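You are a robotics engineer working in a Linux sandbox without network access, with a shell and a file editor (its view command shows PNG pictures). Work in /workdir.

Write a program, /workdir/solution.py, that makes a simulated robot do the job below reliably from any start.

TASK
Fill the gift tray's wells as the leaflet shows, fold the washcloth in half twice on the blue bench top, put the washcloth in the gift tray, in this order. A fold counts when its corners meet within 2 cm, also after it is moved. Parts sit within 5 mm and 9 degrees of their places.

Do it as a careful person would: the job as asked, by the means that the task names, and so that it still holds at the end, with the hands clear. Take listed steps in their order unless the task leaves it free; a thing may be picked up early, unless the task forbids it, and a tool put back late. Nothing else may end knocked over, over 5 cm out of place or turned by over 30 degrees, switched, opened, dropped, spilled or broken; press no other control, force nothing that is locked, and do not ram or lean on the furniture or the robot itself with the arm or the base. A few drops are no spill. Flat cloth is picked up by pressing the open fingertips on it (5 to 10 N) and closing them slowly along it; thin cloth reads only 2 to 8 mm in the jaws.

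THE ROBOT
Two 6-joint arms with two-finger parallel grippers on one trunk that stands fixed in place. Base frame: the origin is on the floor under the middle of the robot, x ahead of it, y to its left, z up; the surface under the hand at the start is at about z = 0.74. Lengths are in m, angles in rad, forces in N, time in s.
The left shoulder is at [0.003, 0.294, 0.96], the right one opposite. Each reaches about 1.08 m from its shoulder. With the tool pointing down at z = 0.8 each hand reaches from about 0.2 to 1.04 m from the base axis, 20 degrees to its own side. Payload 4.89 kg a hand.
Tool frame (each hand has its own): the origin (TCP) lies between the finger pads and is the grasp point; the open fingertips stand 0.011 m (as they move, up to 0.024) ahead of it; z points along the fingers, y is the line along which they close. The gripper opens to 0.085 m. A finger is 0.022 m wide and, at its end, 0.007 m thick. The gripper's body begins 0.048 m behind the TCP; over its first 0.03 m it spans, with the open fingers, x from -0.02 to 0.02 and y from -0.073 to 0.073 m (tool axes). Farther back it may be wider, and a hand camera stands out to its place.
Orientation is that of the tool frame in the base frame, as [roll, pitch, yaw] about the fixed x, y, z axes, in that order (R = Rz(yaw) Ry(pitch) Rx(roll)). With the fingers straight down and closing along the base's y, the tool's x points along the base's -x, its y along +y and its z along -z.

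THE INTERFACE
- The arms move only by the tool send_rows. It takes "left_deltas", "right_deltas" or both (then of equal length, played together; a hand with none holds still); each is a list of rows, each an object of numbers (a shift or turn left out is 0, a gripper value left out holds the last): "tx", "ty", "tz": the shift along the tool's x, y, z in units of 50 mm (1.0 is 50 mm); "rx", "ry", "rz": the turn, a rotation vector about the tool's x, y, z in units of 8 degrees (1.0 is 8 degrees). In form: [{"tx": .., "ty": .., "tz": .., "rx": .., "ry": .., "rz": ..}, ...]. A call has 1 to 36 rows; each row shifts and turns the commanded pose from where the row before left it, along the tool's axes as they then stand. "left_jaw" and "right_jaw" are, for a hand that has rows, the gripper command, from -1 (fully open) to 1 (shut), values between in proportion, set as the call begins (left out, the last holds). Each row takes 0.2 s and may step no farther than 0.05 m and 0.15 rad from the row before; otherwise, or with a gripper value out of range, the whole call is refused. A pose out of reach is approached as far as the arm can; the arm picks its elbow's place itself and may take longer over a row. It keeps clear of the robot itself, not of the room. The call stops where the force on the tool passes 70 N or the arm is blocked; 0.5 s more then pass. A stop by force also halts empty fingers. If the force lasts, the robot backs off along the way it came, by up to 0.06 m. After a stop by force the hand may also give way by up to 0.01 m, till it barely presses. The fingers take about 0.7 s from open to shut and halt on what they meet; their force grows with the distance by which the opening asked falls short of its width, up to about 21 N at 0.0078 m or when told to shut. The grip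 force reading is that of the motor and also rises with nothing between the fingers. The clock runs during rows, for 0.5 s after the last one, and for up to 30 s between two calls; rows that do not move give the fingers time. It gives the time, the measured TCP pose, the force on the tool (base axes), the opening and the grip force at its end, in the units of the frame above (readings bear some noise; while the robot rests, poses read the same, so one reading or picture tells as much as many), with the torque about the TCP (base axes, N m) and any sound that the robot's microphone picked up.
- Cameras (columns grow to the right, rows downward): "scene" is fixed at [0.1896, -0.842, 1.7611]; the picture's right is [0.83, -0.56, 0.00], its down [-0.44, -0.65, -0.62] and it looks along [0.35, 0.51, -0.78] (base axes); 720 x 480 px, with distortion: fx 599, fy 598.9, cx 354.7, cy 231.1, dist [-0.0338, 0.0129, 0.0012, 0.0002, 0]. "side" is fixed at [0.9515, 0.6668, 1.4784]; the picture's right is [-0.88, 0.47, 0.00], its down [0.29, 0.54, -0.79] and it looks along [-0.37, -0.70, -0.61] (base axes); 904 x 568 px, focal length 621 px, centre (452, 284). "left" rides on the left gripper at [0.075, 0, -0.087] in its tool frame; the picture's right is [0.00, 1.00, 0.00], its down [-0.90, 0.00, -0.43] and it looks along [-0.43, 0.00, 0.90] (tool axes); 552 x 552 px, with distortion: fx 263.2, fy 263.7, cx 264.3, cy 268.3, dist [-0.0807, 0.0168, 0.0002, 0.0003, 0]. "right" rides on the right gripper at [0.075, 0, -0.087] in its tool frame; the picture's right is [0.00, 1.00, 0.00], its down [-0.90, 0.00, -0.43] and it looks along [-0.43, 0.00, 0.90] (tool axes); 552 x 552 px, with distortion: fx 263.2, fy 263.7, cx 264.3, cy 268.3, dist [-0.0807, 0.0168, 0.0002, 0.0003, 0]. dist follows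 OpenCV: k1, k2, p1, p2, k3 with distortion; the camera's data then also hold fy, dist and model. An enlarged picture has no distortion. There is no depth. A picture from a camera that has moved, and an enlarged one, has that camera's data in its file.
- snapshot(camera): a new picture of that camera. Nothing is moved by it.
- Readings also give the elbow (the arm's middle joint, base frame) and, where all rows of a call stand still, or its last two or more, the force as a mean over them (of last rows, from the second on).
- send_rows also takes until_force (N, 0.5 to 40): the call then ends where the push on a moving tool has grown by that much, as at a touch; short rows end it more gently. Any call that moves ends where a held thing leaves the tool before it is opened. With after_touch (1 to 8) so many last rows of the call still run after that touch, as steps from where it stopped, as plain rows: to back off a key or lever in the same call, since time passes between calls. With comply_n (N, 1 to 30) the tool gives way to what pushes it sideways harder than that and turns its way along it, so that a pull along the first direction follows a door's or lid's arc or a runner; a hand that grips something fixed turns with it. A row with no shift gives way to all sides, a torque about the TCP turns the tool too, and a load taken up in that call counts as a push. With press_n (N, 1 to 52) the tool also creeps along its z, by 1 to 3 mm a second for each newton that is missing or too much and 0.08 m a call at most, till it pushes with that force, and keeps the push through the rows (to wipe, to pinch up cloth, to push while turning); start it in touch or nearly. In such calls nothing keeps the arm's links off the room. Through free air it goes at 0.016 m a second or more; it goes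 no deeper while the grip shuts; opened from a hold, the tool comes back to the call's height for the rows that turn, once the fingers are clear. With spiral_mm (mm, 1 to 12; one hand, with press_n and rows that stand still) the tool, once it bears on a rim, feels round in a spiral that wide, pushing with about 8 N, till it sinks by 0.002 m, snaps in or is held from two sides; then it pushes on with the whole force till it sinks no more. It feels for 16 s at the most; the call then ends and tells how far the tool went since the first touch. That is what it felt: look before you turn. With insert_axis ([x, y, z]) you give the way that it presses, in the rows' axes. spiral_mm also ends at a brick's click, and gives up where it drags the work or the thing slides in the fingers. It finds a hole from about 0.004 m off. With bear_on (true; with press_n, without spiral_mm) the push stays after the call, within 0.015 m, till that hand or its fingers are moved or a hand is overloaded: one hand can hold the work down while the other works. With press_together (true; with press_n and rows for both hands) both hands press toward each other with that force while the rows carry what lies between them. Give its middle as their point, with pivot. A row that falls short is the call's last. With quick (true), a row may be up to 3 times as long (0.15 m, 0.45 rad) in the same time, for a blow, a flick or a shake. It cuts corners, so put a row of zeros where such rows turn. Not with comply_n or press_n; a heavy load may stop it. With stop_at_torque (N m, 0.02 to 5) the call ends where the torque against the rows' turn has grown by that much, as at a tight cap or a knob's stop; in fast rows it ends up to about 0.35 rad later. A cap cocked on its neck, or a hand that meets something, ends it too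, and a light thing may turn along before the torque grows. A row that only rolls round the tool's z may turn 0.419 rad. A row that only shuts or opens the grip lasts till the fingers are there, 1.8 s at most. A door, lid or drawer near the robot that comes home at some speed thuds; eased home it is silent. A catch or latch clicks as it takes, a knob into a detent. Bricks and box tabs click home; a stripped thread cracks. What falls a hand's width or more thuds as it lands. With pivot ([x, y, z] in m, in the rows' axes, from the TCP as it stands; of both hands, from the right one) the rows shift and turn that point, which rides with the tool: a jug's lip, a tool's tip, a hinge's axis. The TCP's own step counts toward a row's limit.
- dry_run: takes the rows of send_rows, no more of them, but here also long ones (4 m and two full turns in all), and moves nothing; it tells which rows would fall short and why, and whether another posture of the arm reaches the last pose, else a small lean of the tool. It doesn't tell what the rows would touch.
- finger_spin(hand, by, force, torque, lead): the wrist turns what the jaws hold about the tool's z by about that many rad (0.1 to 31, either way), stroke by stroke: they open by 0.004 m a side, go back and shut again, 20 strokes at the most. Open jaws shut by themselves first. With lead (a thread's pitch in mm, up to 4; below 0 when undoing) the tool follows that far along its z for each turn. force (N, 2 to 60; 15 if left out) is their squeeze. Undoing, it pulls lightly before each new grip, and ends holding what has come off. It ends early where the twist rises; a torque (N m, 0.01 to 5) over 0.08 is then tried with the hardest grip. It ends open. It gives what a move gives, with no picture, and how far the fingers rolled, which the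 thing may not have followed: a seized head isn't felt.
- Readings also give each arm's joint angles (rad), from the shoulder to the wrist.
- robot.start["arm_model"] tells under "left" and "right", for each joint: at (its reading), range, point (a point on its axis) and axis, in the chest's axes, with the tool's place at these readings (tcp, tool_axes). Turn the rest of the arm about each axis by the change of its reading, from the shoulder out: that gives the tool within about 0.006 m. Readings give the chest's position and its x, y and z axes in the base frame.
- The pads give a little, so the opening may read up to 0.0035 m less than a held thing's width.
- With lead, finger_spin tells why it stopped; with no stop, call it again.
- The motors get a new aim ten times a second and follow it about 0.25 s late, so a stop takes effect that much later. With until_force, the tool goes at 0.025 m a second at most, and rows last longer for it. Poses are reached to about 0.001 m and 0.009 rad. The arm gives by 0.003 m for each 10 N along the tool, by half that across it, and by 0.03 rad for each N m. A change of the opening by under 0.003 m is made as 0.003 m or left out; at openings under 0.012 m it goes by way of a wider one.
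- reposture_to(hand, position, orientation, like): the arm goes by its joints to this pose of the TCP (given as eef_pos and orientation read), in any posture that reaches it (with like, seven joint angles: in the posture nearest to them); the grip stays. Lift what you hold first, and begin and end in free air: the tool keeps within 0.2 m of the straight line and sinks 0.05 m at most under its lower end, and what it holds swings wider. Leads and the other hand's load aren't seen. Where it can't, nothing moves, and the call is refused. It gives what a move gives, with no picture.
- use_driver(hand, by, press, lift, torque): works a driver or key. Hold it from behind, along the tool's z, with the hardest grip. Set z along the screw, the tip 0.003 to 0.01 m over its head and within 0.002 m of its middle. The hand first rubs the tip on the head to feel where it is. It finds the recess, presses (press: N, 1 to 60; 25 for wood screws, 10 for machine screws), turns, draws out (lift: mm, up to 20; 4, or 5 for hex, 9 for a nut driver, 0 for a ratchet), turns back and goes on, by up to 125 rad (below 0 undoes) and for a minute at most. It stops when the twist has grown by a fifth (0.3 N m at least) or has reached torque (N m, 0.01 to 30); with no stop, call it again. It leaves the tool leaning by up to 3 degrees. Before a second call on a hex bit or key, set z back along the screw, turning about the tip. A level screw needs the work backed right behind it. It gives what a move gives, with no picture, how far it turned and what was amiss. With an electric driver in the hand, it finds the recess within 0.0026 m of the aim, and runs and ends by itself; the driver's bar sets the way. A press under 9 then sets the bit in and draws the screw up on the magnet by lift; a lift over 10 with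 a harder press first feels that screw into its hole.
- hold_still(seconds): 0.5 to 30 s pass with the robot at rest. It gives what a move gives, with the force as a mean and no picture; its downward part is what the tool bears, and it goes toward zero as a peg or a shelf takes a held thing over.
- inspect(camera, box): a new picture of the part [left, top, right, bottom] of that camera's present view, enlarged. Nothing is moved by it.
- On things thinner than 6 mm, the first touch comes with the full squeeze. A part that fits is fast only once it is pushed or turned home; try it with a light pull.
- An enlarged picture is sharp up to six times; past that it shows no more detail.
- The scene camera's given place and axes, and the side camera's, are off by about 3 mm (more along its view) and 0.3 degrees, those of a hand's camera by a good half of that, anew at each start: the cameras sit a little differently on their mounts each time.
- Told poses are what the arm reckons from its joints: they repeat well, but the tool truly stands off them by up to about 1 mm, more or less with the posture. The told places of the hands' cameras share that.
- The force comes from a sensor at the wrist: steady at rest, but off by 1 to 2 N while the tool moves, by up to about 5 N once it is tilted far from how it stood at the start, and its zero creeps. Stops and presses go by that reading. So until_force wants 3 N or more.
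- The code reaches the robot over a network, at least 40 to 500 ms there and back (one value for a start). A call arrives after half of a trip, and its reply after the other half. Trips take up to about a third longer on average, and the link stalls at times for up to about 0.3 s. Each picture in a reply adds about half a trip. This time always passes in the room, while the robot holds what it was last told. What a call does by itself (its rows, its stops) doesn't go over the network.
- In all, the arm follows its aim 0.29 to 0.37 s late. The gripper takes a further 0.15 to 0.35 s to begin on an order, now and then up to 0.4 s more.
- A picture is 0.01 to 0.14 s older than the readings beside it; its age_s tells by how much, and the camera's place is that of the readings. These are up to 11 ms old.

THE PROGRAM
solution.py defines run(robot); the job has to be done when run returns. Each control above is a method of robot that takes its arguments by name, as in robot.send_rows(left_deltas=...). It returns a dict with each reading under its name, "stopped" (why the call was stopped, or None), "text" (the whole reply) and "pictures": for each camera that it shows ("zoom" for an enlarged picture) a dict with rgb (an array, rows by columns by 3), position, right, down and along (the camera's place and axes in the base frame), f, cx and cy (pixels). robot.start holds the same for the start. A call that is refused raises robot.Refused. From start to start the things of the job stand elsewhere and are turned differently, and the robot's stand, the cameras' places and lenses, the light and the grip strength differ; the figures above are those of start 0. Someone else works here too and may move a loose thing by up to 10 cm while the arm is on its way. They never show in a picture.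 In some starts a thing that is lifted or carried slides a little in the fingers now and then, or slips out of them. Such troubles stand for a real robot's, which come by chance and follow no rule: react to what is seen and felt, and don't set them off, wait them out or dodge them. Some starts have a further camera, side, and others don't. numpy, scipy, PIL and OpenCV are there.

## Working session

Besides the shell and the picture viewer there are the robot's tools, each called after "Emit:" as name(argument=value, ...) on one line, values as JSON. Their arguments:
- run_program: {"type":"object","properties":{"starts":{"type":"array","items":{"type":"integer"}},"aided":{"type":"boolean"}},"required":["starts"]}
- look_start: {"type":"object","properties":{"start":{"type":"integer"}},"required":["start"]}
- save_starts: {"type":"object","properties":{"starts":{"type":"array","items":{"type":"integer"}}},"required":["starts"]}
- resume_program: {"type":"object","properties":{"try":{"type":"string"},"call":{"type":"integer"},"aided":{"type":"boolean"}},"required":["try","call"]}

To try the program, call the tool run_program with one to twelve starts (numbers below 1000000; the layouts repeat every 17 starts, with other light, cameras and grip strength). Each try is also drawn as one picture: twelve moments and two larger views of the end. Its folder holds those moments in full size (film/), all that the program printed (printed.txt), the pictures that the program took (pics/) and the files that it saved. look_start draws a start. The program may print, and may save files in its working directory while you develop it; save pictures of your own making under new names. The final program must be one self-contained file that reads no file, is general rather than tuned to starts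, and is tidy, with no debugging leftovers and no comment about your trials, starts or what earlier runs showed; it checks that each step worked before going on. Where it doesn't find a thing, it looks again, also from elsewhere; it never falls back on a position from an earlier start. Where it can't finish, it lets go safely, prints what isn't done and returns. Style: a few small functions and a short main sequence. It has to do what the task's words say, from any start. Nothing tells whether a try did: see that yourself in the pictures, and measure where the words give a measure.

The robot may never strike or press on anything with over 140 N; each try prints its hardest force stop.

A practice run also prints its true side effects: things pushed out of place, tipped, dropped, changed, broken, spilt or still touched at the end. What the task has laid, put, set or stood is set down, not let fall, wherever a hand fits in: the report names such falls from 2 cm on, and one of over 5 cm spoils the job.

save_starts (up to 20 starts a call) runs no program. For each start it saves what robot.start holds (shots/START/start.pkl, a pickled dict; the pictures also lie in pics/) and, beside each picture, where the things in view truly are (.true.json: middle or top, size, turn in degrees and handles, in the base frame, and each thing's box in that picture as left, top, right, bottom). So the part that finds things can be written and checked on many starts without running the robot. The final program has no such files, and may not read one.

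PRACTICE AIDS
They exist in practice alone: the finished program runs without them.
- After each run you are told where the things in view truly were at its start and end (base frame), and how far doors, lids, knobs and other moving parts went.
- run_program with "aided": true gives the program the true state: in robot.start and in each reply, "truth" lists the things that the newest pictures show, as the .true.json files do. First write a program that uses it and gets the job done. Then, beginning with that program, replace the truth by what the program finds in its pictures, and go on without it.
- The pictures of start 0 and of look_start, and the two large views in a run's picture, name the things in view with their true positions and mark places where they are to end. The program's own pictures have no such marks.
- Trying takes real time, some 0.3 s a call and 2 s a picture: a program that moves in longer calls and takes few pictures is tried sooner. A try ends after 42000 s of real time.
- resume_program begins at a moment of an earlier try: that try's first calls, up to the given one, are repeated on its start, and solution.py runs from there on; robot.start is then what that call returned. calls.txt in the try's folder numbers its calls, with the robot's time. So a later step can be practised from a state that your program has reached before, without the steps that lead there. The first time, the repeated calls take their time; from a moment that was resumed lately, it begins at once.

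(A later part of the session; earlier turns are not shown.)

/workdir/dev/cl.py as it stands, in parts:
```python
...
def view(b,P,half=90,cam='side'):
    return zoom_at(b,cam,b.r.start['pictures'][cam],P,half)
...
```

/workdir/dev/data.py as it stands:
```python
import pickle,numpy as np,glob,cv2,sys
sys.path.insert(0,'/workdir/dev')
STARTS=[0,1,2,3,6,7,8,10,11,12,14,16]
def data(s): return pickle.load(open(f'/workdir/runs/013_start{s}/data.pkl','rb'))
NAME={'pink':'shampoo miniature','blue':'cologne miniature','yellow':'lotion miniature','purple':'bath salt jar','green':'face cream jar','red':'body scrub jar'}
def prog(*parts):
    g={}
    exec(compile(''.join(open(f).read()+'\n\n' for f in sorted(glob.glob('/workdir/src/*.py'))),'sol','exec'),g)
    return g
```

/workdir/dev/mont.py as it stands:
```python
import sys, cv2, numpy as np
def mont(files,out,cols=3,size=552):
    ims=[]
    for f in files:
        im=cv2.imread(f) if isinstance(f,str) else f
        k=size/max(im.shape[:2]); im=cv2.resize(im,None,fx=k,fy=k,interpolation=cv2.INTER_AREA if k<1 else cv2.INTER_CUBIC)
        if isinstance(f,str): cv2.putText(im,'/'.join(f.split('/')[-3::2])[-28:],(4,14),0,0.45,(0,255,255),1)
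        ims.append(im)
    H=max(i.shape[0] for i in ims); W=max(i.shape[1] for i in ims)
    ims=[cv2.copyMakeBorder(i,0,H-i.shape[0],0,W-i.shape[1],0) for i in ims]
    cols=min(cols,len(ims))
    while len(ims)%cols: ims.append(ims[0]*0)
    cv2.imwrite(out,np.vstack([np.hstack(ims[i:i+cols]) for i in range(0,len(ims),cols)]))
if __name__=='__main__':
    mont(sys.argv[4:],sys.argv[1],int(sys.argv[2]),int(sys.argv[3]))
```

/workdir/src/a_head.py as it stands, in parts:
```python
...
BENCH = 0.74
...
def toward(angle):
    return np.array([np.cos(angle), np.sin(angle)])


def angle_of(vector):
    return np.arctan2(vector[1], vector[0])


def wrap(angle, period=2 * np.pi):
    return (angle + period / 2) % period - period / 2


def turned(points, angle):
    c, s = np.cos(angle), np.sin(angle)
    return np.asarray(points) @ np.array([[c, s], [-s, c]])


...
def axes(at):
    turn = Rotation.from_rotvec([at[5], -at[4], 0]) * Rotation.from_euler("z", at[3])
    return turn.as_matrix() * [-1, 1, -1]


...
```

View /workdir/dev/m.png

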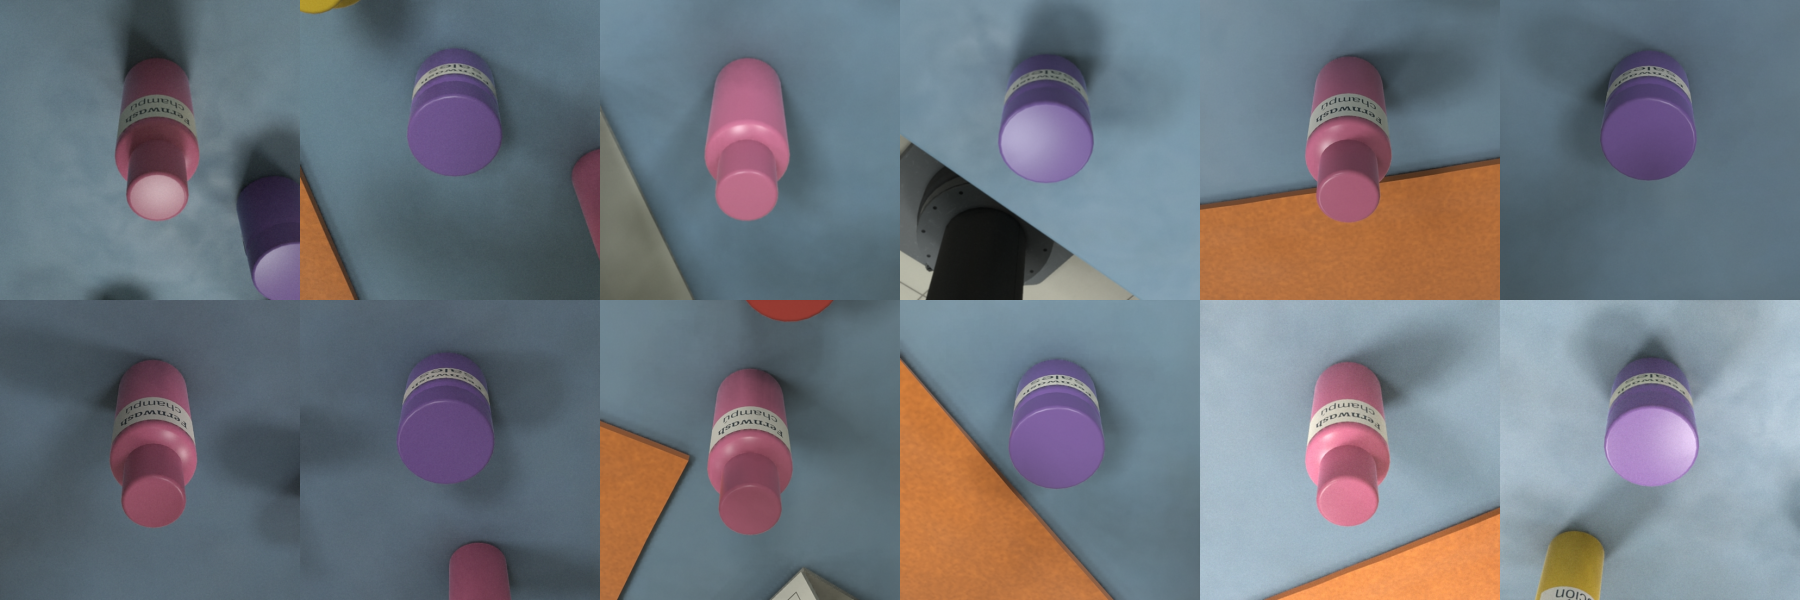

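```bash
cd /workdir; cat > src/b_see.py <<'E'
# ---------------------------------------------------------------- pictures

# Colours as they differ from the bench's, in the plane of log(r/g) and log(b/g):
# the direction in degrees, its tolerance, and the least and greatest distance.
COLOURS = {
    "pink": (12, 13, 0.33, 9), "blue": (147, 30, 0.18, 9), "yellow": (-74, 11, 0.6, 9),
    "purple": (42, 15, 0.2, 9), "green": (-122, 25, 0.22, 9), "red": (-13, 11, 0.55, 9),
    "cloth": (-47, 12, 0.72, 9), "tray": (-48, 14, 0.2, 0.72), "bench": (0, 180, 0, 0.09),
}
FAN = toward(np.linspace(0, 2 * np.pi, 32, endpoint=False))


def tints(rgb):
    level = np.log(cv2.GaussianBlur(rgb.astype(np.float32), (0, 0), 0.7) + 4)
    return level[..., [0, 2]] - level[..., [1]]


def bench_tint(rgb):
    tint = tints(rgb)
    blueness = tint[..., 1] - tint[..., 0]
    return np.median(tint[(blueness > 0.08) & (blueness < 0.5) & (tint[..., 1] > -0.02) & (rgb[..., 1] > 50)], 0)


class View:
    """One picture, freed of distortion, with the place of its camera."""

    def __init__(self, picture, mount, bench):
        self.focal = np.array([picture["f"], picture.get("fy", picture["f"])])
        self.middle = np.array([picture["cx"], picture["cy"]])
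        lens = np.vstack([np.column_stack([np.diag(self.focal), self.middle]), [0, 0, 1]])
        self.rgb = cv2.undistort(picture["rgb"], lens, np.array(picture.get("dist", np.zeros(5))))
        self.tint = tints(self.rgb) - bench
        self.told = np.array([picture[key] for key in ("position", "right", "down", "along")])
        self.remount(mount)

    def remount(self, mount):
        self.place = self.told[0] + mount[:3] @ self.told[1:]
        self.axes = Rotation.from_rotvec(mount[3:]).as_matrix() @ self.told[1:]

    def pixels(self, points):
        seen = (points - self.place) @ self.axes.T
        return seen[..., :2] / np.maximum(seen[..., 2:], 0.01) * self.focal + self.middle

    def hit(self, pixels, z):
        """Where the rays through these pixels meet the level plane z."""
        rays = ((pixels - self.middle) / self.focal) @ self.axes[:2] + self.axes[2]
        return self.place[:2] + rays[..., :2] * (z - self.place[2]) / np.minimum(rays[..., 2:], -0.05)

    def scale(self, point):
        """Pixels to the metre at this point."""
        return self.focal[0] / max((point - self.place) @ self.axes[2], 0.01)

    def sample(self, image, points):
        where = self.pixels(points).astype(np.float32)
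        return cv2.remap(image.astype(np.float32), where[..., 0], where[..., 1], cv2.INTER_LINEAR)

    def mask(self, colour):
        hue, tolerance, least, most = COLOURS[colour]
        off = wrap(np.degrees(np.arctan2(self.tint[..., 1], self.tint[..., 0])) - hue, 360)
        size = np.linalg.norm(self.tint, axis=2)
        found = (abs(off) <= tolerance) & (size > least) & (size < most) & (self.rgb.max(2) > 40)
        return cv2.morphologyEx(found.astype(np.uint8), cv2.MORPH_OPEN, np.ones((3, 3)))

    def blobs(self, mask, bridge=0):
        """The pixels of each patch, the largest first; patches this many metres apart count as one."""
        width = 1 + int(bridge * self.focal[0] / (self.place[2] - BENCH))
        count, labels = cv2.connectedComponents(cv2.dilate(mask, np.ones((width, width))))
        labels *= mask
        sizes = np.bincount(labels.ravel(), minlength=count)
        return [np.argwhere(labels == i)[:, ::-1] for i in 1 + np.argsort(-sizes[1:])[:5] if sizes[i] > 25]


def fit_outline(view, blob, corners, guess):
    """Fit a convex body, given as corners(values), to a patch; gives the values and the misfit in m."""
    extent = (blob @ FAN.T.T).max(0) + 0.5
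    scale = view.scale(corners(guess).mean(0))

    def errors(values):
        return ((view.pixels(corners(values)) @ FAN).max(0) - extent) / scale

    fit = least_squares(errors, guess, loss="soft_l1", f_scale=0.0005, x_scale=0.01)
    return fit.x, np.mean(abs(fit.fun))


# ---------------------------------------------------------------- bottles and jars

@dataclass
class Kind:
    rings: list                 # radius and height of the rings that span its shape
    label: tuple                # lower and upper edge of the label
    label_width: float          # half of its angle
    grip: float                 # height of the TCP over the foot


BOTTLE = Kind([(0.016, 0.001), (0.016, 0.035), (0.016, 0.064), (0.0103, 0.088)], (0.044, 0.059), 1.3, 0.055)
JAR = Kind([(0.018, 0.001), (0.019, 0.03), (0.019, 0.052)], (0.02, 0.03), 1.3, 0.049)


@dataclass
class Part:
    colour: str
    kind: Kind
    xy: np.ndarray              # of its middle
    heading: float = None       # from foot to top, if it lies
    z: float = BENCH            # of what it rests on
    label: float = None         # the way its label faces

    def points(self):
        (radius, _), (_, height) = self.kind.rings[1], self.kind.rings[-1]
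        a, b, up = np.vstack([np.column_stack([r * FAN.T, np.full(32, z)]) for r, z in self.kind.rings]).T
        if self.heading is not None:
            a, b, up = *turned(np.column_stack([up - height / 2, a]), self.heading).T, b + radius
        return np.column_stack([a, b, up]) + [*self.xy, self.z]


def find_part(view, colour, kind):
    """The standing or lying part that best explains a patch of this colour, with its misfit."""
    found = []
    for blob in view.blobs(view.mask(colour), bridge=0.02):
        spots = view.hit(blob, BENCH + 0.025)
        if not 0.0003 < cv2.contourArea(cv2.convexHull(spots.astype(np.float32))) < 0.012:
            continue
        length = angle_of(np.linalg.eigh(np.cov(spots.T))[1][:, 1])
        for heading in ([], [length], [length + np.pi]):
            values, misfit = fit_outline(view, blob, lambda v: Part(colour, kind, v[:2], *v[2:]).points(),
                                         np.array([*spots.mean(0), *heading]))
            found.append((Part(colour, kind, values[:2], *values[2:]), misfit * (1.3 if heading else 1)))
    return min(found, key=lambda fit: fit[1], default=(None, np.inf))
E
sed -i 's/blob @ FAN.T.T/blob @ FAN/' src/b_see.py
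cat > dev/t1.py <<'E'
from data import *
import time
g=prog(); globals().update(g)
for s in STARTS:
    D=data(s); ref={h:bench_tint(p['rgb']) for _,h,p,_,_ in D[:2]}
    out=[]; t0=time.time()
    for tag,h,p,T,at in D:
        v=View(p,np.zeros(6),ref[h])
        for c,n in NAME.items():
            if (tag=='survey' and h=='left') or tag.startswith(n):
                P,m=find_part(v,c,JAR if 'jar' in n else BOTTLE)
                if P is None: out.append(c+' NONE'); continue
                e=(P.xy-T[n]['centre'][:2])*1e3; e=turned(e,-at[3])
                out.append('%s%s(%.0f,%.0f)%.1f%s'%(c[:2],'z' if 'zoom' in tag else '',*e,m*1e3,'' if P.heading is None else ' LY%.0f'%np.degrees(P.heading)))
    print(s,' '.join(out[:6]),'|',' '.join(out[6:]),'%.1fs'%(time.time()-t0))
E
cd dev; python3 t1.py
```

```text
0 pi(-1,-1)0.5 bl(-3,2)1.3 LY85 ye(1,1)1.8 pu(-2,1)0.7 gr(-2,0)0.6 re(-2,1)1.2 | pi(-3,0)0.7 piz(-3,1)0.8 bl(-2,0)1.8 LY83 ye(-3,0)1.6 pu(-2,0)0.3 puz(-2,0)0.4 gr(-2,0)0.2 re(-3,0)0.9 0.5s
1 pi(-4,2)0.5 bl(-3,2)0.5 ye(-2,3)3.2 pu(-3,3)0.9 gr(-2,3)0.9 re(-6,2)0.9 | pi(-1,1)0.5 piz(-0,2)0.5 bl(-3,1)0.5 ye(-3,0)1.6 pu(-3,1)0.2 puz(-4,2)0.3 gr(-4,1)0.5 re(-2,2)0.4 0.4s
2 pi(-2,-2)0.6 bl(-2,-2)0.7 ye(0,-2)1.9 pu(0,-2)1.2 gr(-1,-2)0.7 re(1,-2)2.2 | pi(0,-2)0.2 piz(0,-1)0.3 bl(-1,-2)0.6 ye(-1,-2)1.2 pu(-2,-3)0.4 puz(-1,-3)0.2 gr(-1,-2)0.2 re(-0,-1)0.7 0.4s
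3 pi(2,-1)0.4 bl(1,-1)0.3 ye(2,-1)1.6 pu(1,1)1.1 gr(2,0)0.7 re(1,-0)1.1 | pi(1,-0)0.2 piz(2,-0)0.1 bl(1,-0)0.2 ye(2,-1)0.8 pu(1,-0)0.3 puz(1,0)0.2 gr(1,0)0.4 re(1,-0)0.2 0.4s
6 pi(-4,-1)0.5 bl(-3,-1)0.3 ye(-4,-2)1.9 pu(-4,-1)0.9 gr(-4,-2)0.8 re(-3,-0)0.8 | pi(-3,-1)0.5 piz(-2,-1)0.2 bl(-1,-1)0.2 ye(-1,-2)0.6 pu(-1,-2)0.4 puz(-1,-1)0.2 gr(-2,-1)0.4 re(-2,-1)0.3 0.4s
7 pi(3,-4)0.6 bl(0,-2)2.4 ye(4,-2)1.9 pu(4,-3)1.1 gr(4,-3)0.6 re(5,-3)1.5 | pi(2,-2)0.2 piz(2,-1)0.2 bl(0,-1)1.1 ye(2,-1)1.1 pu(2,-1)0.4 puz(2,-1)0.1 gr(2,-1)0.2 re(2,-1)0.6 0.4s
8 pi(1,2)0.4 bl(1,1)0.8 ye(2,1)1.5 pu(2,1)0.9 gr(1,1)0.8 re(2,1)0.6 | pi(2,1)0.3 piz(2,2)0.3 bl(1,2)0.6 ye(1,2)1.0 pu(1,2)0.2 puz(2,2)0.1 gr(0,2)0.3 re(2,2)0.4 0.4s
10 pi(0,-0)0.7 bl(-1,-2)0.3 ye(-2,-1)2.3 pu(-1,-1)0.9 gr(-2,0)0.6 re(0,-1)1.4 | pi(0,-0)0.4 piz(0,-0)0.2 bl(0,-2)0.3 ye(0,-2)0.5 pu(0,-2)1.0 puz(0,-2)0.6 gr(-1,-1)0.7 re(-0,-1)0.3 0.5s
11 pi(6,0)0.4 bl(3,-0)1.2 ye(7,-1)2.3 pu(6,1)0.8 gr(6,1)0.4 re(5,0)1.5 | pi(3,0)0.8 piz(3,0)0.8 bl(1,1)0.9 ye(2,0)1.6 pu(3,-0)0.3 puz(3,-0)0.3 gr(3,1)0.2 re(3,0)0.7 0.4s
12 pi(3,2)0.7 bl(2,3)0.4 ye(3,3)1.7 pu(4,1)1.0 gr(3,3)0.7 re(3,3)0.5 | pi(2,2)0.1 piz(2,2)0.2 bl(1,2)0.3 ye(1,2)0.9 pu(1,2)0.5 puz(1,2)0.2 gr(1,2)0.2 re(1,2)0.2 0.4s
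14 pi(-1,-2)0.3 bl(-3,-2)0.6 ye(28,-10)1.8 LY345 pu(-2,-2)0.8 gr(-0,-2)0.7 re(-0,-3)0.8 | pi(-1,1)0.2 piz(-1,1)0.2 bl(-1,0)0.3 ye(-0,0)0.8 pu(-1,0)0.3 puz(-1,1)0.2 gr(-1,0)0.3 re(-1,-0)0.4 0.4s
16 pi(-0,-1)0.3 bl(1,-2)1.1 ye(2,-3)2.0 pu(0,-2)0.6 gr(-1,-3)0.5 re(-2,-4)1.1 | pi(1,-2)0.4 piz(1,-2)0.5 bl(-1,-1)0.7 ye(-0,-1)1.3 pu(2,-0)0.2 puz(2,-0)0.2 gr(-0,-1)0.2 re(-0,-2)0.3 0.4s
```

```bash
cd /workdir/dev; cat > t2.py <<'E'
from data import *
from mont import mont
g=prog(); globals().update(g)
ims=[]
for s,c,tg in [(0,'yellow',0),(1,'yellow',0),(11,'yellow',0),(14,'yellow',1),(1,'yellow',1),(2,'red',1),(0,'red',0),(0,'blue',0),(7,'blue',1),(7,'blue',0),(10,'purple',0),(11,'pink',0)]:
    D=data(s); ref={h:bench_tint(p['rgb']) for _,h,p,_,_ in D[:2]}; n=NAME[c]
    tag,h,p,T,at=[d for d in D if d[0]==('survey' if tg else n)][0]
    v=View(p,np.zeros(6),ref[h]); P,m=find_part(v,c,JAR if 'jar' in n else BOTTLE)
    u=v.pixels(np.array(T[n]['centre'])).astype(int); k=8; r=25 if tg else 50
    M=v.mask(c)
    im=cv2.resize(v.rgb[...,::-1],None,fx=k,fy=k,interpolation=cv2.INTER_NEAREST); M=cv2.resize(M,None,fx=k,fy=k,interpolation=cv2.INTER_NEAREST)
    cv2.drawContours(im,cv2.findContours(M,0,1)[0],-1,(255,255,255),1)
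    cv2.polylines(im,[cv2.convexHull(((v.pixels(P.points())+.5)*k).astype(np.int32))],1,(0,0,0),1)
    ims.append(im[max(0,(u[1]-r)*k):(u[1]+r)*k,max(0,(u[0]-r)*k):(u[0]+r)*k])
mont(ims,'m.png',4,400)
E
python3 t2.py
```

```text
(no output)
```

View /workdir/dev/m.png

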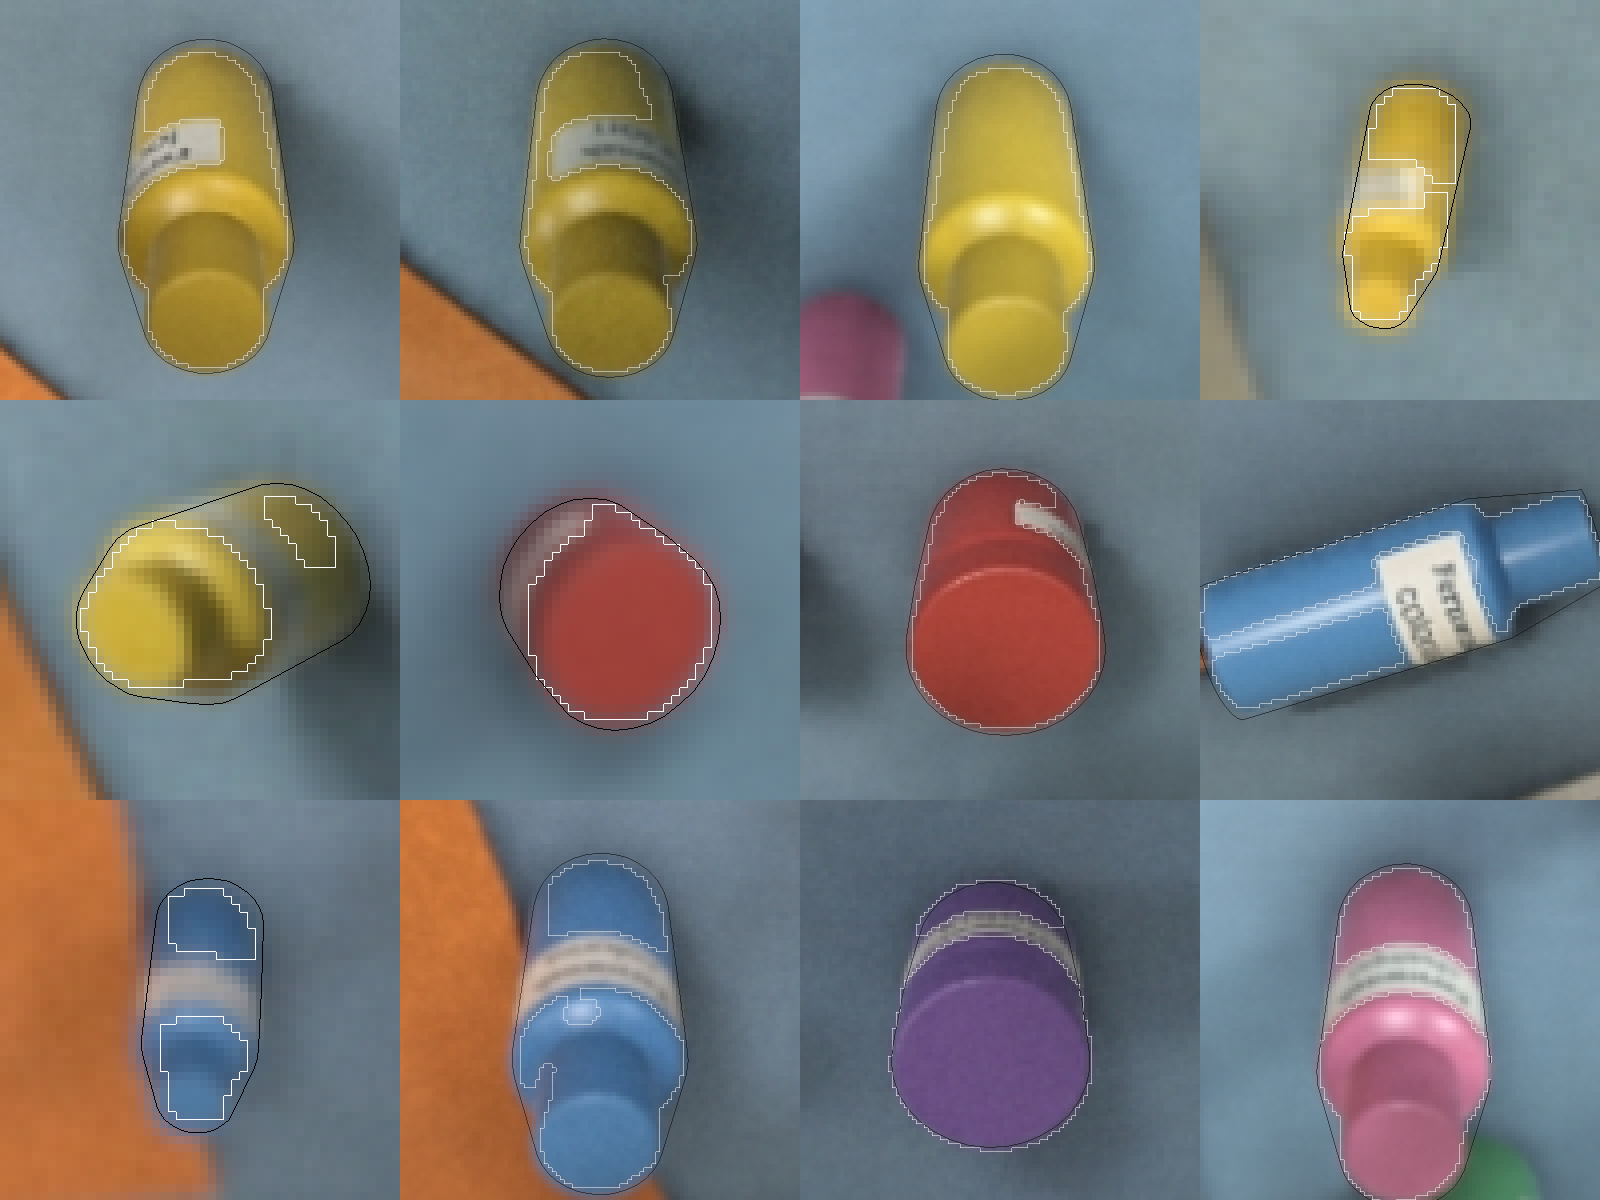

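```bash
cd /workdir; python3 - <<'E'
s=open('src/b_see.py').read()
s=s.replace('"yellow": (-74, 11, 0.6, 9)','"yellow": (-75, 12, 0.4, 9)').replace('"red": (-13, 11, 0.55, 9)','"red": (-13, 11, 0.45, 9)').replace('(147, 30, 0.18, 9)','(147, 30, 0.15, 9)')
s=s.replace('''    def errors(values):
        return ((view.pixels(corners(values)) @ FAN).max(0) - extent) / scale
''','''    def errors(values):
        error = (view.pixels(corners(values)) @ FAN).max(0) - extent
        return (error - np.clip(np.median(error), -1, 1.5)) / scale
''')
open('src/b_see.py','w').write(s)
E
cd dev; python3 t1.py; cat > t3.py <<'E'
from data import *
from mont import mont
g=prog(); globals().update(g)
acc={'b':[0,0],'j':[0,0]}
for s in STARTS:
    D=data(s); ref={h:bench_tint(p['rgb']) for _,h,p,_,_ in D[:2]}
    for tag,h,p,T,at in D:
        for c,n in NAME.items():
            if tag.startswith(n):
                v=View(p,np.zeros(6),ref[h]); jar='jar' in n
                P,m=find_part(v,c,JAR if jar else BOTTLE)
                if P.heading is not None: continue
                r=.018 if jar else .016
                a=np.radians(T[n]['yaw']-90+np.arange(-180,180,.5)); z=np.arange(.07,0,-.0002)
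                A,Z=np.meshgrid(a,z)
                X=np.dstack([P.xy[0]+r*np.cos(A),P.xy[1]+r*np.sin(A),.74+Z])
                w=np.maximum(np.cos(A-angle_of(v.place[:2]-P.xy))-.5,0)[...,None]
                k='j' if jar else 'b'
                acc[k][0]+=v.sample(v.mask(c),X)[...,None]*w; acc[k][1]+=w
ims=[(np.repeat(a/(b+1e-6),3,2)*255).astype(np.uint8) for a,b in acc.values()]
for im in ims:
    for d in range(-180,180,20): cv2.putText(im,'|%d'%d,((d+180)*2,345),0,.3,(0,0,255))
    for z in range(0,70,5): cv2.putText(im,'_%d'%z,(0,(70-z)*5),0,.3,(0,0,255))
cv2.imwrite('m.png',np.hstack(ims))
E
python3 t3.py
```

```text
0 pi(-1,-1)0.4 bl(-3,1)0.5 LY83 ye(0,-0)0.4 pu(-2,1)0.5 gr(-2,0)0.6 re(-2,0)0.9 | pi(-2,0)0.2 piz(-2,1)0.5 bl(-2,-0)0.5 LY83 ye(-2,0)0.3 pu(-2,0)0.1 puz(-2,0)0.2 gr(-2,0)0.2 re(-3,0)0.2 0.6s
1 pi(-4,2)0.5 bl(-3,2)0.3 ye(-3,2)0.6 pu(-3,3)0.9 gr(-2,2)0.8 re(-7,2)0.5 | pi(-1,1)0.2 piz(-0,2)0.2 bl(-3,1)0.2 ye(-2,0)0.3 pu(-3,1)0.2 puz(-4,2)0.1 gr(-4,1)0.3 re(-2,2)0.3 0.5s
2 pi(-2,-2)0.5 bl(-2,-3)0.4 ye(0,-2)0.5 pu(0,-2)0.3 gr(-1,-1)0.5 re(1,-1)1.1 | pi(0,-2)0.2 piz(0,-1)0.1 bl(-0,-2)0.2 ye(-0,-2)0.3 pu(-2,-3)0.4 puz(-1,-3)0.2 gr(-1,-2)0.1 re(-0,-1)0.3 0.5s
3 pi(2,-1)0.3 bl(2,-1)0.3 ye(2,-1)0.5 pu(1,1)1.1 gr(2,0)0.6 re(1,-0)0.5 | pi(1,-0)0.1 piz(2,-0)0.1 bl(1,-0)0.1 ye(2,-1)0.2 pu(1,-0)0.3 puz(1,0)0.2 gr(1,0)0.1 re(1,-0)0.2 0.5s
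6 pi(-4,-1)0.5 bl(-3,-1)0.3 ye(-4,-2)0.3 pu(-3,-1)0.5 gr(-4,-1)0.6 re(-3,-0)0.4 | pi(-3,-1)0.2 piz(-2,-1)0.1 bl(-1,-1)0.1 ye(-1,-2)0.3 pu(-1,-2)0.2 puz(-1,-1)0.1 gr(-2,-1)0.3 re(-2,-1)0.1 0.5s
7 pi(3,-4)0.4 bl(-0,-2)0.7 ye(4,-2)0.6 pu(4,-3)0.8 gr(4,-3)0.6 re(5,-3)0.8 | pi(2,-2)0.2 piz(2,-1)0.1 bl(1,-1)0.3 ye(2,-1)0.4 pu(2,-1)0.2 puz(2,-1)0.1 gr(2,-1)0.1 re(2,-1)0.4 0.5s
8 pi(1,1)0.4 bl(1,1)0.4 ye(1,1)0.6 pu(2,1)0.3 gr(1,1)0.4 re(3,1)0.5 | pi(2,1)0.2 piz(2,2)0.1 bl(1,2)0.2 ye(1,2)0.3 pu(1,1)0.2 puz(2,2)0.1 gr(0,2)0.2 re(2,2)0.2 0.5s
10 pi(-0,-0)0.3 bl(-1,-1)0.3 ye(-2,0)0.9 pu(-1,-1)0.6 gr(-1,0)0.5 re(0,-0)0.9 | pi(0,-0)0.2 piz(0,-0)0.1 bl(0,-2)0.1 ye(0,-2)0.2 pu(0,-2)0.2 puz(0,-2)0.3 gr(-1,-1)0.1 re(-0,-1)0.3 0.6s
11 pi(6,0)0.4 bl(4,-0)0.4 ye(7,0)0.7 pu(6,1)0.7 gr(6,1)0.4 re(5,-0)0.6 | pi(3,0)0.4 piz(4,0)0.5 bl(2,1)0.3 ye(3,0)0.3 pu(3,-0)0.1 puz(3,-0)0.2 gr(3,1)0.1 re(3,0)0.2 0.5s
12 pi(3,2)0.4 bl(2,3)0.4 ye(3,3)0.5 pu(3,1)1.0 gr(3,2)0.3 re(3,3)0.4 | pi(2,2)0.1 piz(2,2)0.1 bl(1,2)0.2 ye(2,2)0.2 pu(1,2)0.2 puz(1,2)0.1 gr(1,2)0.2 re(1,2)0.1 0.5s
14 pi(-1,-2)0.3 bl(-3,-2)0.4 ye(-2,-2)0.6 pu(-2,-2)0.6 gr(-0,-2)0.4 re(-1,-3)0.4 | pi(-1,1)0.2 piz(-1,1)0.1 bl(-1,0)0.1 ye(-0,0)0.2 pu(-1,0)0.2 puz(-1,1)0.2 gr(-1,0)0.2 re(-1,-1)0.2 0.5s
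16 pi(-0,-1)0.3 bl(1,-2)0.5 ye(1,-2)0.4 pu(0,-3)0.3 gr(-1,-3)0.4 re(-2,-3)0.4 | pi(1,-2)0.2 piz(1,-2)0.2 bl(-0,-1)0.2 ye(1,-1)0.2 pu(2,-0)0.2 puz(2,-0)0.1 gr(-0,-1)0.1 re(-0,-2)0.1 0.5s
```

View /workdir/dev/m.png

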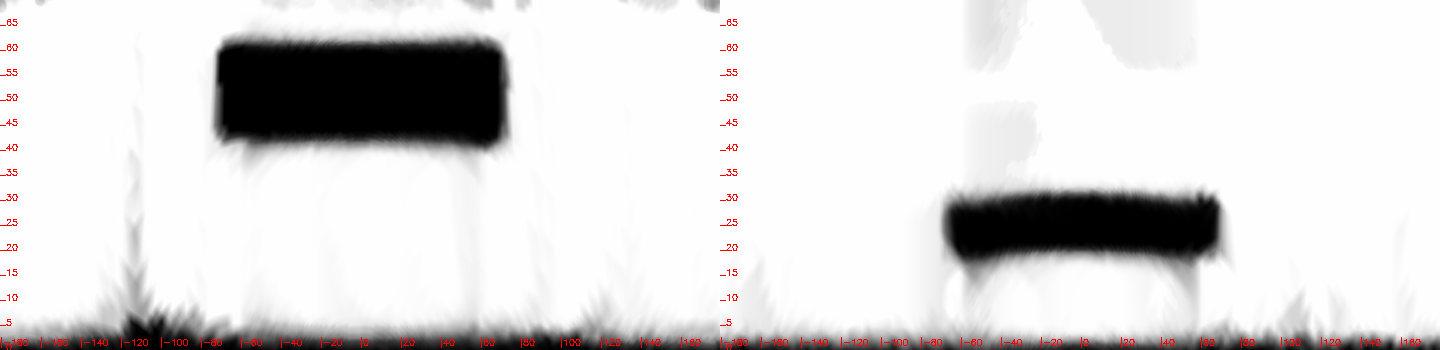

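```bash
cd /workdir; cat src/b_see.py | sed -n 70,125p
```

```text
        return [np.argwhere(labels == i)[:, ::-1] for i in 1 + np.argsort(-sizes[1:])[:5] if sizes[i] > 25]


def fit_outline(view, blob, corners, guess):
    """Fit a convex body, given as corners(values), to a patch; gives the values and the misfit in m."""
    extent = (blob @ FAN).max(0) + 0.5
    scale = view.scale(corners(guess).mean(0))

    def errors(values):
        error = (view.pixels(corners(values)) @ FAN).max(0) - extent
        return (error - np.clip(np.median(error), -1, 1.5)) / scale

    fit = least_squares(errors, guess, loss="soft_l1", f_scale=0.0005, x_scale=0.01)
    return fit.x, np.mean(abs(fit.fun))


# ---------------------------------------------------------------- bottles and jars

@dataclass
class Kind:
    rings: list                 # radius and height of the rings that span its shape
    label: tuple                # lower and upper edge of the label
    label_width: float          # half of its angle
    grip: float                 # height of the TCP over the foot


BOTTLE = Kind([(0.016, 0.001), (0.016, 0.035), (0.016, 0.064), (0.0103, 0.088)], (0.044, 0.059), 1.3, 0.055)
JAR = Kind([(0.018, 0.001), (0.019, 0.03), (0.019, 0.052)], (0.02, 0.03), 1.3, 0.049)


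@dataclass
class Part:
    colour: str
    kind: Kind
    xy: np.ndarray              # of its middle
    heading: float = None       # from foot to top, if it lies
    z: float = BENCH            # of what it rests on
    label: float = None         # the way its label faces

    def points(self):
        (radius, _), (_, height) = self.kind.rings[1], self.kind.rings[-1]
        a, b, up = np.vstack([np.column_stack([r * FAN.T, np.full(32, z)]) for r, z in self.kind.rings]).T
        if self.heading is not None:
            a, b, up = *turned(np.column_stack([up - height / 2, a]), self.heading).T, b + radius
        return np.column_stack([a, b, up]) + [*self.xy, self.z]


def find_part(view, colour, kind):
    """The standing or lying part that best explains a patch of this colour, with its misfit."""
    found = []
    for blob in view.blobs(view.mask(colour), bridge=0.02):
        spots = view.hit(blob, BENCH + 0.025)
        if not 0.0003 < cv2.contourArea(cv2.convexHull(spots.astype(np.float32))) < 0.012:
            continue
        length = angle_of(np.linalg.eigh(np.cov(spots.T))[1][:, 1])
        for heading in ([], [length], [length + np.pi]):
```

```bash
cd /workdir; python3 - <<'E'
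s=open('src/b_see.py').read()
s=s[:s.index('# ---------------------------------------------------------------- bottles and jars')].rstrip()+'\n'
open('src/b_see.py','w').write(s)
E
cat > src/c_things.py <<'E'
# ---------------------------------------------------------------- bottles and jars

@dataclass
class Kind:
    rings: list                 # radius and height of the rings that span its shape
    label_height: float
    grip_height: float          # of the TCP over its foot
    row: float                  # of its wells, along the tray
    well_radius: float

    @property
    def width(self):
        return 2 * max(radius for radius, _ in self.rings)


BOTTLE = Kind([(0.016, 0.001), (0.016, 0.04), (0.016, 0.064), (0.0103, 0.088)], 0.051, 0.055, 0.120, 0.0167)
JAR = Kind([(0.018, 0.001), (0.018, 0.025), (0.019, 0.04), (0.019, 0.052)], 0.025, 0.049, 0.061, 0.0195)
KINDS = {"pink": BOTTLE, "blue": BOTTLE, "yellow": BOTTLE, "purple": JAR, "green": JAR, "red": JAR}
LABEL_SPAN = 1.22               # from the middle of a label to its edge


@dataclass
class Part:
    colour: str
    xy: np.ndarray              # of its middle
    z: float                    # of what it rests on
    heading: float = None       # from its foot to its top, if it lies

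    @property
    def kind(self):
        return KINDS[self.colour]

    def points(self):
        a, b, up = np.vstack([np.column_stack([r * FAN.T, np.full(32, z)]) for r, z in self.kind.rings]).T
        if self.heading is not None:
            a, b, up = *turned(np.column_stack([up - up.max() / 2, a]), self.heading).T, b + self.kind.width / 2
        elif self.z == FLOOR:
            up = np.maximum(up, INSERT - FLOOR)
        return np.column_stack([a, b, up]) + [*self.xy, self.z]


def find_part(view, colour, z=BENCH):
    """The standing or lying part that best explains a patch of this colour, if one does."""
    fits = []
    for blob in view.blobs(view.mask(colour), bridge=0.02):
        spots = view.hit(blob, z + 0.025)
        if 0.0004 < cv2.contourArea(cv2.convexHull(spots.astype(np.float32))) < 0.012:
            length = angle_of(np.linalg.eigh(np.cov(spots.T))[1][:, 1])
            for heading in ([], [length], [length + np.pi]):
                values, misfit = fit_outline(view, blob, lambda v: Part(colour, v[:2], z, *v[2:]).points(),
                                             np.array([*spots.mean(0), *heading]))
                fits.append((misfit * (1.3 if heading else 1), Part(colour, values[:2], z, *values[2:])))
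    misfit, part = min(fits, key=lambda fit: fit[0], default=(np.inf, None))
    return part if misfit < 0.003 else None


def read_label(view, part):
    """The way a standing part's label faces, if one of the label's edges is in plain view."""
    facing = angle_of(view.place[:2] - part.xy)
    angles = np.radians(np.arange(-56, 57))
    ring = part.xy + part.kind.rings[1][0] * toward(facing + angles).T
    points = np.array([np.column_stack([ring, np.full(len(ring), part.z + part.kind.label_height + dz)])
                       for dz in (-0.002, 0, 0.002)])
    pale = 1 - view.sample(view.mask(part.colour), points).mean(0)
    choices = np.radians(np.arange(-180, 180))
    errors = abs((abs(wrap(angles - choices[:, None])) < LABEL_SPAN) - pale).mean(1)
    best = choices[errors.argmin()]
    return facing + best if abs(abs(best) - LABEL_SPAN) < 0.7 and errors.min() < 0.1 else None


# ---------------------------------------------------------------- the tray and its leaflet

FLOOR, INSERT, RIM = 0.745, 0.767, 0.772
TRAY_CORNERS = np.array([[1, 1], [-1, 1], [-1, -1], [1, -1]]) * [0.095, 0.16]
COMPARTMENT = (0, -0.062)
PITCH = 0.059
WELLS = [(column * PITCH, kind.row, kind.well_radius) for kind in (BOTTLE, JAR) for column in (-1, 0, 1)]


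@dataclass
class Tray:
    """Its y axis points from the compartment to the wells."""
    xy: np.ndarray
    yaw: float

    def at(self, spots, z=None):
        xy = self.xy + turned(spots, self.yaw)
        return xy if z is None else np.concatenate([xy, np.full((*xy.shape[:-1], 1), z)], -1)

    def points(self):
        edge = np.linspace(TRAY_CORNERS, np.roll(TRAY_CORNERS, 1, 0), 24).reshape(-1, 2)
        return np.vstack([self.at(edge, BENCH), self.at(edge, RIM)])


def find_tray(view):
    fits = []
    for blob in view.blobs(view.mask("tray")):
        middle, sides, degrees = cv2.minAreaRect(view.hit(blob, INSERT).astype(np.float32))
        if 0.16 < min(sides) < 0.25 and 0.27 < max(sides) < 0.38:
            guess = np.array([*middle, np.radians(degrees + 90 * (sides[0] > sides[1]))])
            fits.append(fit_outline(view, blob, lambda v: Tray(v[:2], v[2]).points(), guess))
    values, misfit = min(fits, key=lambda fit: fit[1], default=(None, np.inf))
    if misfit > 0.005:
        return None
    end = np.mgrid[-0.08:0.08:17j, 0.05:0.14:10j].T
    ends = [Tray(values[:2], values[2] + turn) for turn in (0, np.pi)]
    return max(ends, key=lambda tray: view.sample(view.mask("wood"), tray.at(-end, FLOOR)).mean())


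def rim_pixels(view, tray, well, reach):
    """Where the picture turns brighter fastest on the way out of this well."""
    radii = well[2] + np.arange(-reach, reach, 0.0002)
    points = tray.at(well[:2] + radii[:, None, None] * FAN.T, INSERT)
    profile = cv2.GaussianBlur(view.sample(view.rgb[..., 1], points), (1, 0), 0, sigmaY=2.5)
    return view.pixels(points[np.gradient(profile, axis=0).argmax(0), np.arange(32)])


def rim_errors(view, tray, well, pixels):
    return np.linalg.norm(view.hit(pixels, INSERT) - tray.at(well[:2]), axis=1) - well[2]


def fit_wells(views, tray, wells, mount=None):
    """Refine the tray's place by the rims of its wells; with mount, that of the camera as well."""
    start = np.array([*tray.xy, tray.yaw, *([] if mount is None else mount)])
    spread = np.array([0.01, 0.01, 0.02] + [0.002] * 3 + [0.004] * 3)[:len(start)]
    values = start
    for reach in (0.011, 0.005, 0.002):
        rims = [(view, well, rim_pixels(view, tray, well, reach)) for view in views for well in wells]

        def errors(values):
            for view in views if mount is not None else []:
                view.remount(values[3:])
            found = [rim_errors(view, Tray(values[:2], values[2]), well, pixels) for view, well, pixels in rims]
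            return np.concatenate([*found, 0.0005 * (values - start) / spread])

        fit = least_squares(errors, values, loss="soft_l1", f_scale=reach / 8, x_scale=spread)
        values = fit.x
        tray = Tray(values[:2], values[2])
    return tray, values[3:], np.median(abs(fit.fun))


def read_top_view(view):
    """The well of each colour, from the two rows of dots in the leaflet's view from above."""
    dots = [[blob.mean(0) @ [1, -1j] for blob in view.blobs(view.mask(colour), most=7)] for colour in KINDS]
    if not all(dots):
        return None
    sixes = np.array(np.meshgrid(*dots)).reshape(6, -1).T.reshape(-1, 2, 3)
    rows = sixes.mean(2, keepdims=True)
    columns = (sixes - rows) / (rows[:, :1] - rows[:, 1:] + 1e-9) * 1j
    errors = abs(np.sort(columns) - [-1, 0, 1]).max((1, 2))
    if errors.min() > 0.25:
        return None
    best = np.round(columns[errors.argmin()].real).ravel()
    return {colour: (column * PITCH, kind.row, kind.well_radius) for (colour, kind), column in zip(KINDS.items(), best)}
E
python3 - <<'E'
s=open('/workdir/src/b_see.py').read()
s=s.replace('def blobs(self, mask, bridge=0):','def blobs(self, mask, bridge=0, most=5):').replace('[:5] if','[:most] if')
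s=s.replace('''"cloth": (-47, 12, 0.72, 9), "tray": (-48, 14, 0.2, 0.72), "bench": (0, 180, 0, 0.09),''','''"cloth": (-47, 12, 0.72, 9), "tray": (-48, 14, 0.2, 0.72), "wood": (-48, 14, 0.42, 0.72),
    "bench": (0, 180, 0, 0.09),''')
open('/workdir/src/b_see.py','w').write(s)
E
cd dev; cat > t4.py <<'E'
from data import *
import time
g=prog(); globals().update(g)
for s in STARTS:
    D=data(s); ref={h:bench_tint(p['rgb']) for _,h,p,_,_ in D[:2]}; T=D[-1][3]; t0=time.time()
    V=lambda tg:[View(p,np.zeros(6),ref[h]) for tag,h,p,_,_ in D if tag==tg]
    r=read_top_view(V('leaflet')[0])
    print(s,r and [int(round(w[0]/PITCH)) for w in r.values()],end=' ')
    tr=find_tray(V('survey')[1]); t=T['gift tray']
    err=lambda tr:'(%.1f %.1f %.1f)'%(*(tr.xy-t['centre'][:2])*1e3,wrap(np.degrees(tr.yaw)-t['yaw'],360))
    print(err(tr),end=' ')
    vs=V('tray')
    for v in vs: print(err(fit_wells([v],tr,WELLS)[0]),end='')
    tr2,m,mis=fit_wells(vs,tr,WELLS,np.zeros(6)); print(' cal',err(tr2),np.round(m*1e3,1),'%.2f'%(mis*1e3),end=' ')
    e=[]
    for v in vs:
        v.remount(m)
        for w in WELLS: e.append(np.linalg.norm(fit_wells([v],tr,[w])[0].at(w[:2])-tr2.at(w[:2])))
    print('one %.1f %.1f'%(np.median(e)*1e3,max(e)*1e3),end=' L ')
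    for c,n in NAME.items():
        for v in V(n)+V(n+' zoom'):
            P=find_part(v,c)
            if P.heading is None:
                a=read_label(v,P); print('-' if a is None else '%.0f'%wrap(np.degrees(a)+90-T[n]['yaw'],360),end=' ')
    print('%.1fs'%(time.time()-t0))
E
python3 t4.py
```

```text
0 [-1, 0, 1, -1, 0, 1] (1.9 -0.7 -0.3) (-1.6 0.2 -0.5)(-0.1 0.4 -0.5)(-0.6 1.9 -0.5) cal (-1.0 1.0 -0.5) [ 0.3 -1.1 -0.3  1.1 -0.6 -0.1] 0.19 one 0.1 0.2 L - - 1 - - 0 -0 0.8s
1 [-1, 0, 1, -1, 0, 1] (1.3 -1.8 -0.4) (0.5 -0.7 -0.4)(2.7 -0.3 -0.5)(2.3 0.9 -0.6) cal (1.4 -0.3 -0.2) [ 0.9 -1.5 -1.9  4.1 -0.5  5.7] 0.20 one 0.4 0.4 L - - -4 2 - - - - 0.8s
2 [-1, 0, 1, -1, 0, 1] (1.4 -1.4 0.2) (-0.7 0.7 0.1)(-0.3 0.3 0.1)(0.4 0.4 0.1) cal (-0.2 0.6 0.1) [ 0.1  0.1  0.4  0.  -1.6 -0.3] 0.17 one 0.1 0.2 L - - 4 5 - - - 1 0.8s
3 [-1, 0, 1, -1, 0, 1] (0.8 0.7 0.4) (-0.6 2.7 0.5)(-1.5 1.9 0.5)(-0.8 0.8 0.5) cal (-0.8 1.7 0.4) [-0.5  0.2  1.9  0.6 -0.9 -2.2] 0.18 one 0.1 0.2 L - - 5 - - - -1 - 0.7s
6 [-1, 0, 1, -1, 0, 1] (1.2 -3.2 -0.1) (-2.1 1.6 0.2)(-0.9 0.4 0.2)(0.7 1.7 0.2) cal (-0.7 1.7 0.2) [ 0.3 -0.7  1.4  1.5 -4.2 -0.7] 0.17 one 0.1 0.2 L - - - - - - -1 - 0.8s
7 [-1, 0, 1, -1, 0, 1] (-1.1 -3.1 0.2) (-2.7 1.1 0.5)(-3.0 -1.9 0.5)(0.1 -2.3 0.5) cal (-1.2 -0.7 0.4) [ 0.4  0.7  3.5  1.6 -2.5 -1.1] 0.18 one 0.1 0.1 L - - - 2 - - - - 0.7s
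8 [-1, 0, 1, -1, 0, 1] (0.5 -2.9 0.4) (-0.6 0.3 0.2)(1.6 -1.0 0.2)(2.7 1.2 0.3) cal (1.0 0.7 0.3) [ 1.3 -1.1  1.   1.5 -1.7 -0.1] 0.18 one 0.1 0.2 L - - - - - - - 3 0.7s
10 [-1, 0, 1, -1, 0, 1] (0.7 -0.1 0.4) (0.4 1.0 0.2)(0.8 1.1 0.1)(0.9 1.8 0.1) cal (0.6 1.3 0.2) [ 0.2 -1.5  2.9  2.3 -0.9  0.5] 0.05 one 0.1 0.2 L - - - - - - - 1 0.8s
11 [-1, 0, 1, -1, 0, 1] (-0.1 -3.4 0.7) (0.1 2.5 0.5)(0.8 -0.7 0.5)(3.6 -0.1 0.4) cal (2.0 0.9 0.5) [ 0.4 -0.5  4.5  3.4 -5.1 -0.4] 0.18 one 0.1 0.2 L - - - - - - -1 - 0.8s
12 [-1, 0, 1, -1, 0, 1] (0.7 -1.7 0.7) (-2.1 -2.7 0.5)(-0.4 -2.0 0.4)(-1.0 -0.3 0.5) cal (-1.5 -1.5 0.4) [ 0.  -2.4  1.1  3.4 -1.  -0.6] 0.20 one 0.2 0.3 L - - - 0 - - - - 0.8s
14 [-1, 0, 1, -1, 0, 1] (2.3 0.8 -0.1) (2.2 -2.3 -0.5)(0.9 0.3 -0.5)(-1.6 -1.0 -0.5) cal (0.2 -1.6 -0.5) [-2.  -1.2  0.1  2.8 -0.2  0.4] 0.19 one 0.1 0.3 L - - - -2 - - - - 0.8s
16 None (-0.8 -0.2 0.1) (0.4 1.9 -0.1)(-0.6 0.3 -0.1)(1.3 -0.7 -0.1) cal (0.8 0.6 -0.1) [ 0.5 -0.1  2.8  3.1  1.4  0.3] 0.17 one 0.1 0.2 L - - 5 - - - - 5 0.8s
```

```bash
cd /workdir/dev; cat > t5.py <<'E'
from data import *
from mont import mont
g=prog(); globals().update(g)
ims=[]
for s in STARTS:
    D=data(s); ref={h:bench_tint(p['rgb']) for _,h,p,_,_ in D[:2]}; T=D[-1][3]
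    V=lambda tg:[View(p,np.zeros(6),ref[h]) for tag,h,p,_,_ in D if tag==tg]
    v=V('leaflet')[0]; im=v.rgb[...,::-1].copy()
    for c in KINDS:
        for b in v.blobs(v.mask(c),most=7): cv2.circle(im,tuple(map(int,b.mean(0))),3,(0,0,0),-1)
    ims.append(im)
    for c,n in NAME.items():
        for v in V(n)+V('survey')[:1]*0+V(n+' zoom'):
            P=find_part(v,c)
            if P.heading is None:
                a=read_label(v,P); tr=wrap(T[n]['yaw']-90-np.degrees(angle_of(v.place[:2]-P.xy)),360)
                if a is not None or abs(abs(tr)-70)<40: print(s,c,'%.0f'%tr,None if a is None else '%.0f'%wrap(np.degrees(a)+90-T[n]['yaw'],360),end=' | ')
mont(ims,'m.png',4,440)
E
python3 t5.py
```

```text
0 yellow 59 1 | 0 green 96 0 | 0 red -78 -0 | 1 blue 54 -4 | 1 yellow -33 2 | 2 blue -48 4 | 2 yellow -39 5 | 2 green 110 None | 2 red 91 1 | 3 blue -49 5 | 3 green 80 -1 | 6 green -84 -1 | 7 yellow -76 2 | 8 red -51 3 | 10 green 105 None | 10 red 63 1 | 11 green -98 -1 | 11 red 109 None | 12 yellow -69 0 | 12 red 110 None | 14 yellow 51 -2 | 16 blue -44 5 | 16 red -35 5 | 
```

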